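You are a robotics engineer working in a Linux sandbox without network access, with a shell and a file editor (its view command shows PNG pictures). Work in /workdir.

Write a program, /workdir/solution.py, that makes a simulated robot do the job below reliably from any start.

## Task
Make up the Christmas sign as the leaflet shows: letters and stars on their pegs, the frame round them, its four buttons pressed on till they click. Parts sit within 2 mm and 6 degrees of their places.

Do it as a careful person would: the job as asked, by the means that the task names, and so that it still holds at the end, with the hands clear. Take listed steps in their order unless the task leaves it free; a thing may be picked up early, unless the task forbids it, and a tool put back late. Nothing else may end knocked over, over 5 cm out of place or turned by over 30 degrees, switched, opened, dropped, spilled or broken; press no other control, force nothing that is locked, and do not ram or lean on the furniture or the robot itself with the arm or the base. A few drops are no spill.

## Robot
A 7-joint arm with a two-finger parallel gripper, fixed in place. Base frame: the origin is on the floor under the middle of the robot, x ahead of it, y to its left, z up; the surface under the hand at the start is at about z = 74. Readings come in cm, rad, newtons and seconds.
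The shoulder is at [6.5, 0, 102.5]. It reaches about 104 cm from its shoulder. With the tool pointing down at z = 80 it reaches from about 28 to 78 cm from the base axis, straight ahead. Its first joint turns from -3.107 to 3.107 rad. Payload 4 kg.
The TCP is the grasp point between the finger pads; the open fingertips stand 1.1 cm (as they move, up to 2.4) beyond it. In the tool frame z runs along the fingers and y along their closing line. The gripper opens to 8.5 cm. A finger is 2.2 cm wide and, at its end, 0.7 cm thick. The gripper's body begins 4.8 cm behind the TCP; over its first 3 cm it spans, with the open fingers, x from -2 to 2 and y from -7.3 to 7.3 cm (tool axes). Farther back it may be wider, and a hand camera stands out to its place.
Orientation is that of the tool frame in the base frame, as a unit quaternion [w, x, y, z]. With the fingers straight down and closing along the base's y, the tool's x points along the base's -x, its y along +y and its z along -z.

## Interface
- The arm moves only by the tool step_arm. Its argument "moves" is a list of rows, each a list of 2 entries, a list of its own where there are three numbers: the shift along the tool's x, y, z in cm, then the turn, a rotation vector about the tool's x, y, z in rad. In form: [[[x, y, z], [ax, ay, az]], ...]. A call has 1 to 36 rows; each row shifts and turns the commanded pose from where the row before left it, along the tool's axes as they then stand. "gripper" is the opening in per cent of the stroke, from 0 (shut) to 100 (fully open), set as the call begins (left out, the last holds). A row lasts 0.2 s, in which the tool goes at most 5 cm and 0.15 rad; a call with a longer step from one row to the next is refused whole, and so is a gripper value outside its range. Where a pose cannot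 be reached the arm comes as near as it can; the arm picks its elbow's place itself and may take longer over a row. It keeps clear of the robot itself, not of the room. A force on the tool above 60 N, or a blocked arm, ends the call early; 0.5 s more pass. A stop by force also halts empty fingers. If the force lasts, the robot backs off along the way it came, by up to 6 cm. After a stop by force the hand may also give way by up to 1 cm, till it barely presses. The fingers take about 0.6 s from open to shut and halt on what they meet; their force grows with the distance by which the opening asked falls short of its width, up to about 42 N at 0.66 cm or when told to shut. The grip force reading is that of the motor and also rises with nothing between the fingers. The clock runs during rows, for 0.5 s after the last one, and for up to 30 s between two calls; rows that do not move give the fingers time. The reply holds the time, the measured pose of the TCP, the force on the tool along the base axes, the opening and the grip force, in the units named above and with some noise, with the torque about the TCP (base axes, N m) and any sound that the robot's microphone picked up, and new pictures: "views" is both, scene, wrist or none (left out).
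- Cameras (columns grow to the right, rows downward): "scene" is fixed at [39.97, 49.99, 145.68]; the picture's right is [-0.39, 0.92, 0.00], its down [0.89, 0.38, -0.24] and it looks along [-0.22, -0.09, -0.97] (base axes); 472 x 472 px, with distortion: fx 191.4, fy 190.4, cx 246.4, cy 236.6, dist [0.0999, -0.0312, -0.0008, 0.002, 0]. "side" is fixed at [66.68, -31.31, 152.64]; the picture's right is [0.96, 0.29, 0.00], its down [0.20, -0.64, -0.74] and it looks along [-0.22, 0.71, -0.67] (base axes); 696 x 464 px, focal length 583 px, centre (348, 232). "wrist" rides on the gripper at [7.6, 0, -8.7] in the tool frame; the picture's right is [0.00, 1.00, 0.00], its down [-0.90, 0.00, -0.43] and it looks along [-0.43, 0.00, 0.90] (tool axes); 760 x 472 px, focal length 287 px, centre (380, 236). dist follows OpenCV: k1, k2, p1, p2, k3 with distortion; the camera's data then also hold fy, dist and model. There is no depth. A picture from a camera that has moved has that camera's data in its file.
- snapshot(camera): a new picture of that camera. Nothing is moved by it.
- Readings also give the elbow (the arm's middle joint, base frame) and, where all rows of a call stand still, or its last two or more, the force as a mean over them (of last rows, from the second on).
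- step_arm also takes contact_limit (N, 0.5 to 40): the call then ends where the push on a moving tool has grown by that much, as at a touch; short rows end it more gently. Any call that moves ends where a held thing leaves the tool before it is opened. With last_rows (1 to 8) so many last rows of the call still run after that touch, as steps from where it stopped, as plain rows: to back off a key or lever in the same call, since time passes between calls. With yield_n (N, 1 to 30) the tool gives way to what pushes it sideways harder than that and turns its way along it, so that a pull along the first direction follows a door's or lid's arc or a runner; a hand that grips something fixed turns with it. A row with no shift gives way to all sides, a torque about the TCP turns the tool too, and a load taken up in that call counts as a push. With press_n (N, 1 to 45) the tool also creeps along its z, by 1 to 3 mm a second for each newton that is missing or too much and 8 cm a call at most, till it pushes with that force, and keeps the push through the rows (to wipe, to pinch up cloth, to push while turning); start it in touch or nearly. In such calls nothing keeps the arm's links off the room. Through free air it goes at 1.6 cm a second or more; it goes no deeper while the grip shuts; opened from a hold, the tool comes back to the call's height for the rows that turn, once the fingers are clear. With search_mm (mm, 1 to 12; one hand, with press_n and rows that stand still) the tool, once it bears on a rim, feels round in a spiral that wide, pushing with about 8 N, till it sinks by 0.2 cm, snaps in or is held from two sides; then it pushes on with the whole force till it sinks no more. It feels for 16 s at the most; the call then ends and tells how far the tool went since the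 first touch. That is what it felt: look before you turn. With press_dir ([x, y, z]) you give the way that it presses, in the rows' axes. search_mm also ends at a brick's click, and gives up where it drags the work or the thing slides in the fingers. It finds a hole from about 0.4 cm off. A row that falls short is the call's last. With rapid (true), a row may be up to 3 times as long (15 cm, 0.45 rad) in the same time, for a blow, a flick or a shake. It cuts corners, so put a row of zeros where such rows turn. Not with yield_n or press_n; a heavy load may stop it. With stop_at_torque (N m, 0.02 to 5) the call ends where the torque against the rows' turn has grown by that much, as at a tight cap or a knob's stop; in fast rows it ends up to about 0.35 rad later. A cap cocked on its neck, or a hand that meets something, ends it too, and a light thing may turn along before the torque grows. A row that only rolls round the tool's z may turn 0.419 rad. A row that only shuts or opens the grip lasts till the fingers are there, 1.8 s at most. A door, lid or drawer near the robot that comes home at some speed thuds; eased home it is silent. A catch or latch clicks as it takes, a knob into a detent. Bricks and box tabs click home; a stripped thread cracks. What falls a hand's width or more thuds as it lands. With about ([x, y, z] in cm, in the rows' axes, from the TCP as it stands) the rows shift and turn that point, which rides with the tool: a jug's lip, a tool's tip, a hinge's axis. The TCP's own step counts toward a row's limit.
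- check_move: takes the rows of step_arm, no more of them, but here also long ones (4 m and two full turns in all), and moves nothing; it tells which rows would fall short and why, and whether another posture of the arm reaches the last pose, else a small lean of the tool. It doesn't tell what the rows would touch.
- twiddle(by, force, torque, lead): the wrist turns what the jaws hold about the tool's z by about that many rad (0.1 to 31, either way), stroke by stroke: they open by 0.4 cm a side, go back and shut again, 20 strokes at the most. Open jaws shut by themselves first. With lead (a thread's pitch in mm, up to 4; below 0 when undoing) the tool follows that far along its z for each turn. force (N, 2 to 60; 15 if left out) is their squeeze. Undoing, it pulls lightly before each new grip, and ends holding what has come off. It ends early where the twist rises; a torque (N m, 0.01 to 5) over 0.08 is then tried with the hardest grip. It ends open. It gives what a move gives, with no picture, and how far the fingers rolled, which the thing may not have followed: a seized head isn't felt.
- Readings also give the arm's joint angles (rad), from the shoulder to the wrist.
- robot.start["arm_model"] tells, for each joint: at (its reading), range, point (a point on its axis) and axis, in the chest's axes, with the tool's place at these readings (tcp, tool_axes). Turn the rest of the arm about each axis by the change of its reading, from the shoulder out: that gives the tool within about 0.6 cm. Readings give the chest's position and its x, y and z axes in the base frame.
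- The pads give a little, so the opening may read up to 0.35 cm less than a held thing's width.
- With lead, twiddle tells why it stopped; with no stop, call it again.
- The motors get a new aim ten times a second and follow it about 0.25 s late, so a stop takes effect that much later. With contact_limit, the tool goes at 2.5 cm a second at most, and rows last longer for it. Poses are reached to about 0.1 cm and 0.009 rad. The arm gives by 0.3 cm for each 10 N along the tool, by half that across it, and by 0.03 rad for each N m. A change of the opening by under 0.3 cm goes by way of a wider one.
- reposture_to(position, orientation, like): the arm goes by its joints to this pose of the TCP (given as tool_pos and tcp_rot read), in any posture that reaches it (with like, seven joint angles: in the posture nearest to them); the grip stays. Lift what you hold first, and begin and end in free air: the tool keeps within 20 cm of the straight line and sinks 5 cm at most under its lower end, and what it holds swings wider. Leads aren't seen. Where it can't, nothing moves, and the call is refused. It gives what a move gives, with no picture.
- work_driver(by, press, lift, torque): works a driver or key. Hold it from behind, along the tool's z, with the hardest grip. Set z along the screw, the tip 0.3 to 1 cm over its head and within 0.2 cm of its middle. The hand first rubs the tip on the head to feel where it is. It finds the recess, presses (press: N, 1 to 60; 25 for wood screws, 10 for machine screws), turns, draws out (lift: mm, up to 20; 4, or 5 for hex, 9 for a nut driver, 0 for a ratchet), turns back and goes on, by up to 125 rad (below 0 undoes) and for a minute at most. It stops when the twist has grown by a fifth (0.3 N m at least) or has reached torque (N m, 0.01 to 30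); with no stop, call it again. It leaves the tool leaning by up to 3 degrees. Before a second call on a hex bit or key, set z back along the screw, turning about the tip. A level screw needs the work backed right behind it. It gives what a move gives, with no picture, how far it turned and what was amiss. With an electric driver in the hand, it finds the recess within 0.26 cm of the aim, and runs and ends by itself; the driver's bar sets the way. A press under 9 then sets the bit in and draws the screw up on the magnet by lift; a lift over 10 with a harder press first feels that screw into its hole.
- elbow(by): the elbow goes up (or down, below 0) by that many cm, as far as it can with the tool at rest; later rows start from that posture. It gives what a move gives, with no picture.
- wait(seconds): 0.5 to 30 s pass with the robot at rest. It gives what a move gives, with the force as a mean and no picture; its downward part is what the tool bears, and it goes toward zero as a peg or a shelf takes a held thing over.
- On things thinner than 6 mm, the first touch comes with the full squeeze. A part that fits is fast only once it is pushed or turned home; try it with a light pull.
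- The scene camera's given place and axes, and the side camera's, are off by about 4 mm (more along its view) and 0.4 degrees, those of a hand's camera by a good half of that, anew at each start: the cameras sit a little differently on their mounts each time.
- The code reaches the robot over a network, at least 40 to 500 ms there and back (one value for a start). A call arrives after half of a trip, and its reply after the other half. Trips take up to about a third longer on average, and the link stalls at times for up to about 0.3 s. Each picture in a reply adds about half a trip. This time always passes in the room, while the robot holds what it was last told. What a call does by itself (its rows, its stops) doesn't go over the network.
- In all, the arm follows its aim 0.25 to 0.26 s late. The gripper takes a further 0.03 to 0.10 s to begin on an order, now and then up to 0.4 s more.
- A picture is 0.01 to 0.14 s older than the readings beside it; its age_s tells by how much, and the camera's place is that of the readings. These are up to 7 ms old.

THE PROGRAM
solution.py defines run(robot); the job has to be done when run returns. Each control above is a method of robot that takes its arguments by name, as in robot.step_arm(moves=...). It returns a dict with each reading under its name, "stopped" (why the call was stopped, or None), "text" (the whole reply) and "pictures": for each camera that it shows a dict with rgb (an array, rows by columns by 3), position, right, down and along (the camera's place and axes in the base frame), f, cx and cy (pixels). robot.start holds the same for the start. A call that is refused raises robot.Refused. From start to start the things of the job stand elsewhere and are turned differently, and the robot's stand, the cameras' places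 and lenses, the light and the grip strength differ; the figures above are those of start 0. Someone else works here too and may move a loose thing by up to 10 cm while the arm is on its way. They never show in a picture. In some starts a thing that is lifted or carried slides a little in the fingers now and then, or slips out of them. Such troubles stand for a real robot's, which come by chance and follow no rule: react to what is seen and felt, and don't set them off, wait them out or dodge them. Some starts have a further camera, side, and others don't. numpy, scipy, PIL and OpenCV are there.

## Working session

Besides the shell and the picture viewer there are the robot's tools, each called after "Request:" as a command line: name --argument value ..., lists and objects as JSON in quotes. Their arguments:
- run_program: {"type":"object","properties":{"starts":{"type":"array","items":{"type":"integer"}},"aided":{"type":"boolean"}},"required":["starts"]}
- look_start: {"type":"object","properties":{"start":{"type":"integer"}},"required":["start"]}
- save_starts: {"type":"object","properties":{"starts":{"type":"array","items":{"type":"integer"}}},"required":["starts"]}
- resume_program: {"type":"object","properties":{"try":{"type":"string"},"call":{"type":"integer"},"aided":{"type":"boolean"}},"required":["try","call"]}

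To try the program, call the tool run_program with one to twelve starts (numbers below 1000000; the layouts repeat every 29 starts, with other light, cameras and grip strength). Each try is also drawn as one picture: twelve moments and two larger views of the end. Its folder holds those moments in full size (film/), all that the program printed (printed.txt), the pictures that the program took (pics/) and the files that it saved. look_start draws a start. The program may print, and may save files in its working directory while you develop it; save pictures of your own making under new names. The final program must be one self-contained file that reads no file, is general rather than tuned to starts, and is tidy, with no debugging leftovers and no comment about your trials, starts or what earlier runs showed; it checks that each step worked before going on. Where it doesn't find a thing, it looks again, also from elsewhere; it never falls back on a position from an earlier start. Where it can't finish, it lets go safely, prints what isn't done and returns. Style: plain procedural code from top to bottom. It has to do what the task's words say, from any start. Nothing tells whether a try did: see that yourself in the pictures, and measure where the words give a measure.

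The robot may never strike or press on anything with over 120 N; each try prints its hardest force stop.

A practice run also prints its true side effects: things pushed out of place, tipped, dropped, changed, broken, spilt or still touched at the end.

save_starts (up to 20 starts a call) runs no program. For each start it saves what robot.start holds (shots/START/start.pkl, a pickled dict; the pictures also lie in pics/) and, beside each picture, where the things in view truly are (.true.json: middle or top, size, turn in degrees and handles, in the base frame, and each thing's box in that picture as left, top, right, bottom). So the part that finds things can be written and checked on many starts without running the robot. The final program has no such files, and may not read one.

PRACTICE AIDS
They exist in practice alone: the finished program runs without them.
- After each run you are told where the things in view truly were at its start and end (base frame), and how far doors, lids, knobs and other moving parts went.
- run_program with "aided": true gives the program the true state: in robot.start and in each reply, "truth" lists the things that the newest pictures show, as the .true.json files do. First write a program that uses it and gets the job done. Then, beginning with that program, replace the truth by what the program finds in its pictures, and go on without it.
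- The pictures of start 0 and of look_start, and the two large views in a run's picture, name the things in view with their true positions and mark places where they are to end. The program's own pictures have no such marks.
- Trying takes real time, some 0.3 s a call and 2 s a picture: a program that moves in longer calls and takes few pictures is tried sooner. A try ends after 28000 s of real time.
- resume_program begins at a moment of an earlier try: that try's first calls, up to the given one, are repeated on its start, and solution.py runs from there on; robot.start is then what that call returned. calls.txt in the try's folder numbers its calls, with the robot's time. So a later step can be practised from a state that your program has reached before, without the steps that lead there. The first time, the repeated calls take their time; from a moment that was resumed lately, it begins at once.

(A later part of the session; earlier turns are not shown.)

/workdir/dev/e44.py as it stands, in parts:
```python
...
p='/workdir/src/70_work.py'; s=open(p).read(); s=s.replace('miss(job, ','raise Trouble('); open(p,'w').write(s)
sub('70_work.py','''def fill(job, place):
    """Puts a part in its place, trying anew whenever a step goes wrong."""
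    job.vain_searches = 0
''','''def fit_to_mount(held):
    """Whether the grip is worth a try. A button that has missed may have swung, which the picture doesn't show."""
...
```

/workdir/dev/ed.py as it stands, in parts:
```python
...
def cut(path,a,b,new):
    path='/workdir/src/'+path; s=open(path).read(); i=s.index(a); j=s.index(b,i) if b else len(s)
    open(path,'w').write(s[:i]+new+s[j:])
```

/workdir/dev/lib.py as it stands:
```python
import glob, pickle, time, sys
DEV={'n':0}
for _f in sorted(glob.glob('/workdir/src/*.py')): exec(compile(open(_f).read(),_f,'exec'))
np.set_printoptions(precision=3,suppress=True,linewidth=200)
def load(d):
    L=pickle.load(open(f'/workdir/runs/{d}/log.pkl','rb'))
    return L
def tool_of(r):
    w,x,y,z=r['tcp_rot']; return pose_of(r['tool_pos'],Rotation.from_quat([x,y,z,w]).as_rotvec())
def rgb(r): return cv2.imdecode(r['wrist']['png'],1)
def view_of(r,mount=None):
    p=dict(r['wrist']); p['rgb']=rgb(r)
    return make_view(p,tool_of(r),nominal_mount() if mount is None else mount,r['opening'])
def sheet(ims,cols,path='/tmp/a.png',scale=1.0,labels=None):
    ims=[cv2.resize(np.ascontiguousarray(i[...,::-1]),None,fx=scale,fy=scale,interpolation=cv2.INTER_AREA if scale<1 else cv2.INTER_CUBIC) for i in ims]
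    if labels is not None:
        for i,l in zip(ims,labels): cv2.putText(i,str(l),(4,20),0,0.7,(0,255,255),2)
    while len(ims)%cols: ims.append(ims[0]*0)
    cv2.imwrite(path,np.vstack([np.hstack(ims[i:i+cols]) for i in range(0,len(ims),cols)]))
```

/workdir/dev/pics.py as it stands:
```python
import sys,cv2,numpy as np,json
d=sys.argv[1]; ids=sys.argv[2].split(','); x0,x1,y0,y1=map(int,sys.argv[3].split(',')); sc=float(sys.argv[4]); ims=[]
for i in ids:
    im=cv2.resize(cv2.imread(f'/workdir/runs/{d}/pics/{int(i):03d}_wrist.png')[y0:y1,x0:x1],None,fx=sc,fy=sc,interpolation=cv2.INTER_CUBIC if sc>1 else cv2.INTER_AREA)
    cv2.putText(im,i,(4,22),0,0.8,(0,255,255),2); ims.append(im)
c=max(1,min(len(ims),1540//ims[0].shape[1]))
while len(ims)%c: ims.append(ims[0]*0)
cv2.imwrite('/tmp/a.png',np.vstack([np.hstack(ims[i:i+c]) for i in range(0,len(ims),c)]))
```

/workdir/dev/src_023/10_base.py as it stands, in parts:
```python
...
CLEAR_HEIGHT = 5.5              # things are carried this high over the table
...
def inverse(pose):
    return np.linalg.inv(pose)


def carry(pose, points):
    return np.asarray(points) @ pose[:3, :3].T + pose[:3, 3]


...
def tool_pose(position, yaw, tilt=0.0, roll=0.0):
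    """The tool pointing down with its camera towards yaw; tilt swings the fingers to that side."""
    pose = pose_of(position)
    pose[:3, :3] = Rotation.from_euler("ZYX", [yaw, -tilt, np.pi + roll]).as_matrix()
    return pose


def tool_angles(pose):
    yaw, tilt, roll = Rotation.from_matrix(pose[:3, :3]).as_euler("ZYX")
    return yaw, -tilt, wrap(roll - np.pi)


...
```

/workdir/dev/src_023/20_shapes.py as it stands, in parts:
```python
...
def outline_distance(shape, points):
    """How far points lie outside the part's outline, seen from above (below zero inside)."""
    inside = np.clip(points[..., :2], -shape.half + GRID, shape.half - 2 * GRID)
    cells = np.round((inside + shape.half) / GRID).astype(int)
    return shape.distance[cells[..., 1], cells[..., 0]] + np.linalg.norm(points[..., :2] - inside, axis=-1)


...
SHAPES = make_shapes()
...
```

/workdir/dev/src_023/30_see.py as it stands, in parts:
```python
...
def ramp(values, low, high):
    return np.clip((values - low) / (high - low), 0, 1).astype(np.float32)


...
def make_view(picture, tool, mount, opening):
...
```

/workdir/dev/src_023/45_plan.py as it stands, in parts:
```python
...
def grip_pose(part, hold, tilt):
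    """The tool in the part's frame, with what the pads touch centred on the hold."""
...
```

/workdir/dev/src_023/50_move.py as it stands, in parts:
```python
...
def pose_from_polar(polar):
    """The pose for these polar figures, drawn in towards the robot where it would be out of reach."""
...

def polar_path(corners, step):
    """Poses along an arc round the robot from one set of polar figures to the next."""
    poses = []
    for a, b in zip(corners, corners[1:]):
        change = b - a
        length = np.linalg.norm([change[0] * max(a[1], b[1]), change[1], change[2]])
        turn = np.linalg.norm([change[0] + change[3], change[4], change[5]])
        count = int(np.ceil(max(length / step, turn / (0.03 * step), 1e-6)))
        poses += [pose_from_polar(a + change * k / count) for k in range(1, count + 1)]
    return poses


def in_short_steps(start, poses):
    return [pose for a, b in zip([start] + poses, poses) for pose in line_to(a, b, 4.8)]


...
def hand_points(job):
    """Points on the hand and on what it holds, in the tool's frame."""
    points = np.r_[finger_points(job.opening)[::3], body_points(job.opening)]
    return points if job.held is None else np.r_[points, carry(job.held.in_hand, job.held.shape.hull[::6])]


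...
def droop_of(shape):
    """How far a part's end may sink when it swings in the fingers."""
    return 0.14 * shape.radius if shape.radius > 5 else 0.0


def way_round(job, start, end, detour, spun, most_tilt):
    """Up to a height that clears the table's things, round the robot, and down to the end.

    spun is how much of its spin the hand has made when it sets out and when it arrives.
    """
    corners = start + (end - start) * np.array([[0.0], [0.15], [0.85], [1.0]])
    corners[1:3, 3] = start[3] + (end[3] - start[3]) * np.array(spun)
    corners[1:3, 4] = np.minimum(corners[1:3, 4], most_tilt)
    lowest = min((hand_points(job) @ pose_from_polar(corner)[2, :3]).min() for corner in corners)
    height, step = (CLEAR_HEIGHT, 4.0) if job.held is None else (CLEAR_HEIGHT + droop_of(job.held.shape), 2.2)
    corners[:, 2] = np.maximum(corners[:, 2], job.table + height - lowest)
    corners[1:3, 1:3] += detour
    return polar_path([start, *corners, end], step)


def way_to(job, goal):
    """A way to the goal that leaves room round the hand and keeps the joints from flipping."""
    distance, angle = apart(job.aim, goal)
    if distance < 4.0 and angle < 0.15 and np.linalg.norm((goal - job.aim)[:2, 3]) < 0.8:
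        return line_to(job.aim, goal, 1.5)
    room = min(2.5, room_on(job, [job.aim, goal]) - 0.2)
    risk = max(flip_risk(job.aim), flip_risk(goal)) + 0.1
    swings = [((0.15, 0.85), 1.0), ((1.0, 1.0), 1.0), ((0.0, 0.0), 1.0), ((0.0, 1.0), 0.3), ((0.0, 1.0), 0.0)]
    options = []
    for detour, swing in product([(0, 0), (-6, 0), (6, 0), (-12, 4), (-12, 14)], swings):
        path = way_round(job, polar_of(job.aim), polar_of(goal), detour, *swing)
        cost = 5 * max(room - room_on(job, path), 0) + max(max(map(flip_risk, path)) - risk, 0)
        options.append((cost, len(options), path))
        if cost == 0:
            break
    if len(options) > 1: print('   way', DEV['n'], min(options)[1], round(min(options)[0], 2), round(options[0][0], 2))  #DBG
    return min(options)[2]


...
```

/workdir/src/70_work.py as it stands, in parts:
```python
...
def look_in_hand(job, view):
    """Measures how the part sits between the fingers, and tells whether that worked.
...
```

```bash
cd /workdir && cp dev/solution_024.py solution.py && grep -A45 "^green H t" runs/025_start60/dbg.txt | grep -v settle | cut -c1-130 | head -42; python3 dev/pics.py 024_start60 77,83,87,93 200,560,150,400 1.05; grep -n "red O" runs/025_start60/dbg.txt | cut -c1-120
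```

```text
green H t 161.7 cost 0.6 0.0 grip [1.4 0.  2.4] [ 0. -0.  0.] [ 0.7  1.  -0.3  1.   0.3  1.1  1.4]
   pregrasp 48 1.0 [0.008 0.004]
   grip 5.0 5.0 29.4 [-0.   0.1 -0. ] [0.156 0.007]
SPLIT 53 176.0 [24.2 48.2 80.4] lowest 77.84 [ 0.7 -0.6  0. ]
SPLIT 54 177.2 [24.1 48.1 81.9] lowest 79.35 [-0.7  0.9 -0.8]
SPLIT 55 178.3 [25.4 48.1 81.9] lowest 79.4 [ 0.  -0.1 -0.2]
SPLIT 56 179.4 [26.9 48.3 81.9] lowest 79.36 [0.2 0.3 0.1]
SPLIT 57 180.9 [28.2 48.4 81.9] lowest 79.42 [-0.7  0.5 -0.2]
SPLIT 58 182.0 [29.7 48.4 81.9] lowest 79.36 [ 0.3 -0.9 -0.1]
SPLIT 59 183.1 [31.2 48.4 81.9] lowest 79.36 [-0.3  0.2  0.1]
SPLIT 60 184.2 [32.6 48.4 81.8] lowest 79.27 [-0.5  0.1 -0.5]
SPLIT 61 185.4 [34.  48.  81.8] lowest 79.28 [ 0.1 -0.1 -0.1]
SPLIT 62 186.6 [35.4 47.8 81.9] lowest 79.38 [-0.5  0.6  0.8]
SPLIT 63 187.7 [36.9 47.5 81.9] lowest 79.43 [0.2 0.2 0.1]
SPLIT 64 188.8 [38.3 47.2 82. ] lowest 79.52 [0.2 0.8 0.6]
SPLIT 65 189.9 [39.8 47.  81.9] lowest 79.42 [-0.9  0.3 -0.3]
SPLIT 66 191.2 [41.3 46.5 81.9] lowest 79.37 [ 0.5 -0.4  0.9]
SPLIT 67 192.3 [42.7 46.2 82. ] lowest 79.47 [-1.  -0.4 -0.1]
SPLIT 68 193.4 [44.  45.7 82. ] lowest 79.49 [ 0.3 -0.5 -1.1]
SPLIT 69 194.8 [45.6 45.2 82. ] lowest 79.47 [-0.3 -0.2 -0.9]
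SPLIT 70 196.1 [47.  44.7 82.1] lowest 79.56 [ 0.5 -0.5 -1.2]
SPLIT 71 197.2 [48.4 44.2 82.1] lowest 79.58 [ 0.  -0.6 -0.8]
SPLIT 72 198.3 [49.9 43.7 82. ] lowest 79.5 [-0.3 -0.2 -0.7]
SPLIT 73 199.6 [51.4 43.  82. ] lowest 79.48 [-0.7  0.2 -0.1]
SPLIT 74 200.7 [52.8 42.3 82.1] lowest 79.59 [ 0.1 -0.1 -1.1]
   in hand 75 0.96 [-0.06  0.   -0.01] [ 0.001  0.006 -0.011] | free 0.98 [-0.14  0.   -0.1 ] [ 0.008  0.025 -0.014]
   board fit 270 274 marks 7 7
   board off [-0.038 -0.005  0.005] [0.0004 0.0007 0.0016]
   poke 78 [-0.02  0.02 -0.04] [-1.3  0.3 -0.3] [0.01 0.01 0.02]
   insert True [-0.04  0.03 -0.  ] [ 0.5 -0.  -0.1] [-0.04  0.01 -0.02] 5.0
   verify 81 0.92 [-0.08 -0.02 -0.07] [0.003 0.011 0.005]
green O t 212.1 cost 0.3 0.0 grip [0.  0.  2.4] [ 0. -0.  0.] [ 0.9  1.   0.4  1.1 -0.4  1.2 -1.3]
   pregrasp 82 1.0 [0.029 0.006]
   grip 4.92 5.0 29.9 [0.1 0.2 0. ] [0.176 0.01 ]
   in hand 89 0.88 [-0.01  0.   -0.05] [ 0.001 -0.001  0.002] | free 0.87 [-0.06  0.   -0.12] [0.003 0.007 0.001]
   board fit 231 235 marks 6 6
   board off [ 0.009  0.009 -0.012] [-0.0003  0.0001 -0.0016]
   poke 91 [0.04 0.01 0.  ] [-0.1 -0.6 -0.1] [-0.03 -0.01 -0.02]
   insert True [ 0.03  0.04 -0.02] [-0.1 -0.4 -0.1] [-0.02  0.02 -0.03] 4.92
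   verify 94 0.94 [ 0.03  0.05 -0.11] [ 0.005 -0.004  0.003]
28:red O t 130.9 cost 0.3 0.0 grip [0.  0.  2.4] [ 0. -0.  0.] [ 1.1  1.   0.5  1.  -0.4  1.2 -1.4]
```

View /tmp/a.png

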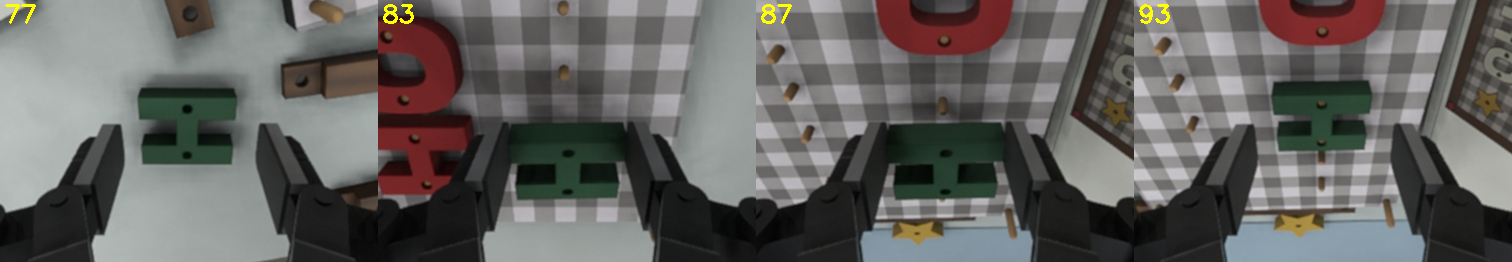

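```bash
cd /workdir/dev && cat > t33.py <<'E'
from lib import *
import json
D=pickle.load(open('/workdir/runs/025_start60/dev.pkl','rb')); mount=D['job']['mount']; L=load('025_start60')
def cam(d): 
    c=np.eye(4); c[:3,:3]=Rotation.from_matrix(np.array([d['right'],d['down'],d['along']]).T).as_matrix(); c[:3,3]=d['position']; return c
given=inverse(tool_of(L[75]))@cam(L[75]['wrist'])
def view(i,op):
    d=json.load(open(f'/workdir/runs/024_start60/pics/{i:03d}_wrist.json')); d['rgb']=cv2.imread(f'/workdir/runs/024_start60/pics/{i:03d}_wrist.png')[...,::-1].copy()
    return make_view(d,cam(d)@inverse(given),mount,op)
S=SHAPES['H']; part=SimpleNamespace(kind='H',colour='green',shape=S)
nominal=inverse(grip_pose(part,(1.45,0,0.0,5.0,0),0.0))
for i in (83,87):
    v=view(i,5.0)
    job=SimpleNamespace(opening=5.0,loose=[],held=SimpleNamespace(kind='H',colour='green',shape=S,in_hand=nominal,sure=True))
    print(i,look_in_hand(job,v),np.round(tool_angles(v.tool),2))
    up=tool_pose((0,0,0),0)
    print('  sag',(carry(up@nominal,S.hull)[:,2].min()-carry(up@job.held.in_hand,S.hull)[:,2].min()).round(2))
# sag in all recorded in-hand pictures
cases=pickle.load(open('/tmp/hand.pkl','rb'))
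for k in ('H','O','star','long strip','short strip','button'):
    s=[]
    for c in cases:
        if c['kind']==k and not c['touched']:
            t=tool_of(c['r']); h=SHAPES[k].hull; s.append(carry(t@c['in_hand'],h)[:,2].min()-carry(t@c['after'],h)[:,2].min())
    print(k,len(s),np.sort(s)[::-1][:6].round(2))
E
PYTHONPATH=.:$PYTHONPATH python3 t27.py; PYTHONPATH=.:$PYTHONPATH python3 t33.py
```

```text
869 {'H': 130, 'O': 138, 'star': 87, 'long strip': 162, 'short strip': 154, 'button': 198, 'board': 0}
   in hand 0 0.31 [ 0.02  0.03 -0.02] [ 0.001 -0.001  0.003] | free 0.95 [-0.27  0.05 -1.06] [ 0.034 -0.233 -0.016]
83 True [-0.76 -0.    0.  ]
  sag 1.62
   in hand 0 0.26 [ 0.01  0.01 -0.  ] [-0.003  0.002  0.014] | free 0.95 [-0.25  0.06 -1.03] [ 0.025 -0.24  -0.001]
87 True [ 2.39 -0.24 -0.03]
  sag 1.59
H 129 [1.56 1.24 1.22 1.06 0.49 0.48]
O 127 [0.21 0.07 0.07 0.07 0.07 0.06]
star 83 [0.26 0.17 0.1  0.07 0.03 0.03]
long strip 162 [1.96 0.41 0.29 0.22 0.21 0.17]
short strip 154 [0.58 0.51 0.51 0.48 0.07 0.06]
button 186 [0.89 0.82 0.81 0.77 0.75 0.73]
```

```bash
cd /workdir/dev && grep -n "polar_path\|droop_of" ../src/*.py && cat > e46.py <<'E'
from ed import *
cut('50_move.py','def polar_path(','def in_short_steps','''def polar_steps(corners, step):
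    """Polar figures along an arc round the robot from the first corner through the others."""
    steps = [corners[0]]
    for a, b in zip(corners, corners[1:]):
        change = b - a
        length = np.linalg.norm([change[0] * max(a[1], b[1]), change[1], change[2]])
        turn = np.linalg.norm([change[0] + change[3], change[4], change[5]])
        count = int(np.ceil(max(length / step, turn / (0.03 * step), 1e-6)))
        steps += [a + change * k / count for k in range(1, count + 1)]
    return np.array(steps)


''')
cut('50_move.py','def way_round(','def way_to(','''def headroom(job, tool):
    """How much higher the held part is carried at this pose: sagging in the fingers, it could catch a post."""
    outline = carry(inverse(job.board) @ tool @ job.held.in_hand, job.held.shape.hull[::6])
    nearness = ramp(outline_distance(SHAPES["board"], outline).min(), 5.0, 2.0)
    return max(droop_of(job.held.shape), nearness * min(job.held.shape.radius, 2.0))


def way_round(job, start, end, detour, spun, most_tilt):
    """Up to a height that clears the table's things, round the robot, and down to the end.

    spun is how much of its spin the hand has made when it sets out and when it arrives.
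    """
    corners = start + (end - start) * np.array([[0.0], [0.15], [0.85], [1.0]])
    corners[1:3, 3] = start[3] + (end[3] - start[3]) * np.array(spun)
    corners[1:3, 4] = np.minimum(corners[1:3, 4], most_tilt)
    lowest = min((hand_points(job) @ pose_from_polar(corner)[2, :3]).min() for corner in corners)
    level, step = job.table + CLEAR_HEIGHT - lowest, 4.0 if job.held is None else 2.2
    corners[:, 2] = np.maximum(corners[:, 2], level)
    corners[1:3, 1:3] += detour
    arc = polar_steps(corners, step)
    if job.held is not None:
        arc[:, 2] = np.maximum(arc[:, 2], [level + headroom(job, pose_from_polar(polar)) for polar in arc])
    return [pose_from_polar(polar) for polar in polar_steps([start, *arc, end], step)[1:]]


''')
E
PYTHONPATH=.:$PYTHONPATH python3 e46.py && cat > t34.py <<'E'
from lib import *
D=pickle.load(open('/workdir/runs/025_start60/dev.pkl','rb')); L=load('025_start60'); job=SimpleNamespace(**D['job'])
part=SimpleNamespace(kind='H',colour='green',shape=SHAPES['H'])
job.held=SimpleNamespace(kind='H',shape=SHAPES['H'],in_hand=inverse(grip_pose(part,(1.45,0,0.0,5.0,0),0.0))); job.opening=5.0
job.aim=tool_of(L[52]); t=time.time(); path=way_to(job,tool_of(L[75])); print(time.time()-t,len(path))
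print(np.array([[*p[:3,3],carry(p,hand_points(job))[:,2].min()] for p in path]).round(1).T)
job.aim=tool_of(L[86]); print(job.aim[:3,3]); path=way_to(job,tool_of(L[89]))
print(np.array([[*p[:3,3],carry(p,hand_points(job))[:,2].min()] for p in path]).round(1).T)
job.held=None; job.aim=tool_of(L[81]); path=way_to(job,tool_of(L[82]))
print(np.array([[*p[:3,3],carry(p,hand_points(job))[:,2].min()] for p in path]).round(1).T)
E
PYTHONPATH=.:$PYTHONPATH python3 t34.py
```

```text
../src/50_move.py:93:def polar_path(corners, step):
../src/50_move.py:156:def droop_of(shape):
../src/50_move.py:170:    height, step = (CLEAR_HEIGHT, 4.0) if job.held is None else (CLEAR_HEIGHT + droop_of(job.held.shape), 2.2)
../src/50_move.py:173:    return polar_path([start, *corners, end], step)
../src/70_work.py:171:    for leeway in (droop_of(place.shape), 0.0, 0.0, 0.0, 0.0):
0.02144598960876465 24
[[24.3 24.3 25.6 27.  28.4 29.8 31.2 32.6 34.1 35.5 37.  38.4 39.9 41.3 42.8 44.3 45.7 47.2 48.6 50.1 51.6 53.  53.  53. ]
 [48.1 48.1 48.2 48.3 48.3 48.2 48.2 48.1 47.9 47.8 47.5 47.3 47.  46.6 46.2 45.8 45.3 44.8 44.2 43.6 42.9 42.2 42.2 42.2]
 [80.6 82.4 83.1 83.9 83.9 83.9 83.9 83.9 83.9 83.9 83.9 83.9 83.9 83.9 83.9 83.9 83.9 83.9 83.9 83.9 83.9 83.9 82.1 80.3]
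 [78.3 80.  80.8 81.5 81.5 81.5 81.5 81.5 81.5 81.5 81.5 81.5 81.5 81.5 81.5 81.5 81.5 81.5 81.5 81.5 81.5 81.5 79.7 77.9]]
[51.27 15.37 76.2 ]
[[51.3 51.3 51.3 51.5 51.8 52.1 52.3 52.6 52.8 53.1 53.3 53.6 53.8 54.  54.2 54.4 54.5 54.7 54.8 55.  55.1 55.2 55.3 55.3 55.4 55.5 55.5 55.5 55.5 55.5 55.5 55.5 55.5 55.4 55.4 55.4]
 [15.4 15.4 15.4 16.  16.6 17.3 17.9 18.6 19.3 20.1 20.9 21.6 22.4 23.2 24.  24.8 25.6 26.4 27.2 28.1 28.9 29.7 30.6 31.4 32.3 33.2 34.1 34.9 35.8 36.6 37.4 38.2 39.  39.8 39.8 39.8]
 [78.1 80.  81.9 81.9 81.9 81.9 81.9 81.9 81.9 81.9 82.2 82.7 83.1 83.5 83.8 83.9 83.9 83.9 83.9 83.9 83.9 83.9 83.9 83.9 83.9 83.9 83.9 83.9 83.9 83.9 83.9 83.9 83.9 83.9 81.8 79.8]
 [75.7 77.6 79.5 79.5 79.5 79.5 79.5 79.5 79.5 79.6 79.9 80.3 80.8 81.1 81.4 81.5 81.5 81.5 81.5 81.5 81.5 81.5 81.5 81.5 81.5 81.5 81.5 81.5 81.5 81.5 81.5 81.5 81.5 81.5 79.5 77.5]]
[[52.7 53.1 53.5 53.8 54.  54.  53.8 53.5 53.1 52.6 52.1 51.5 51.5]
 [42.4 40.2 38.  35.2 32.3 29.5 26.8 24.1 21.5 18.9 17.1 15.3 15.3]
 [81.6 81.6 81.6 81.6 81.6 81.6 81.6 81.6 81.6 81.6 81.6 81.6 80. ]
 [79.5 79.5 79.5 79.5 79.5 79.5 79.5 79.5 79.5 79.5 79.5 79.5 77.9]]
```

```bash
cd /workdir; ls; cat build.sh; md5sum solution.py dev/solution_024.py; wc -l solution.py src/*
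```

```text
build.sh
dev
pics
runs
shots
solution.py
src
start0
#!/bin/bash
cd /workdir
if [ "$1" = final ]; then cat src/*.py | grep -v '#DBG' > solution.py; else cat src/*.py dev/logtail.py > solution.py; fi
python3 -c "import ast;ast.parse(open('solution.py').read())"; wc -l solution.py
f9089361bcad19fc28ccc36dd58caf62  solution.py
f9089361bcad19fc28ccc36dd58caf62  dev/solution_024.py
  1857 solution.py
   169 src/10_base.py
   186 src/20_shapes.py
   233 src/30_see.py
   281 src/40_find.py
   182 src/45_plan.py
   266 src/50_move.py
   171 src/60_survey.py
   432 src/70_work.py
  3777 total
```

```bash
cd /workdir; ./build.sh final; diff solution.py dev/solution_024.py; grep -n "DEV\|DBG" solution.py; awk 'length>120' solution.py | wc -l; python3 -m pyflakes solution.py 2>&1 | head; cp solution.py dev/solution_026.py
```

```text
1867 solution.py
1138,1140c1138,1140
< def polar_steps(corners, step):
<     """Polar figures along an arc round the robot from the first corner through the others."""
<     steps = [corners[0]]
---
> def polar_path(corners, step):
>     """Poses along an arc round the robot from one set of polar figures to the next."""
>     poses = []
1146,1147c1146,1147
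<         steps += [a + change * k / count for k in range(1, count + 1)]
<     return np.array(steps)
---
>         poses += [pose_from_polar(a + change * k / count) for k in range(1, count + 1)]
>     return poses
1205,1211d1204
< def headroom(job, tool):
<     """How much higher the held part is carried at this pose: sagging in the fingers, it could catch a post."""
<     outline = carry(inverse(job.board) @ tool @ job.held.in_hand, job.held.shape.hull[::6])
<     nearness = ramp(outline_distance(SHAPES["board"], outline).min(), 5.0, 2.0)
<     return max(droop_of(job.held.shape), nearness * min(job.held.shape.radius, 2.0))
< 
< 
1221,1222c1214,1215
<     level, step = job.table + CLEAR_HEIGHT - lowest, 4.0 if job.held is None else 2.2
<     corners[:, 2] = np.maximum(corners[:, 2], level)
---
>     height, step = (CLEAR_HEIGHT, 4.0) if job.held is None else (CLEAR_HEIGHT + droop_of(job.held.shape), 2.2)
>     corners[:, 2] = np.maximum(corners[:, 2], job.table + height - lowest)
1224,1227c1217
<     arc = polar_steps(corners, step)
<     if job.held is not None:
<         arc[:, 2] = np.maximum(arc[:, 2], [level + headroom(job, pose_from_polar(polar)) for polar in arc])
<     return [pose_from_polar(polar) for polar in polar_steps([start, *arc, end], step)[1:]]
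---
>     return polar_path([start, *corners, end], step)
0
python3.13: No module named pyflakes
```

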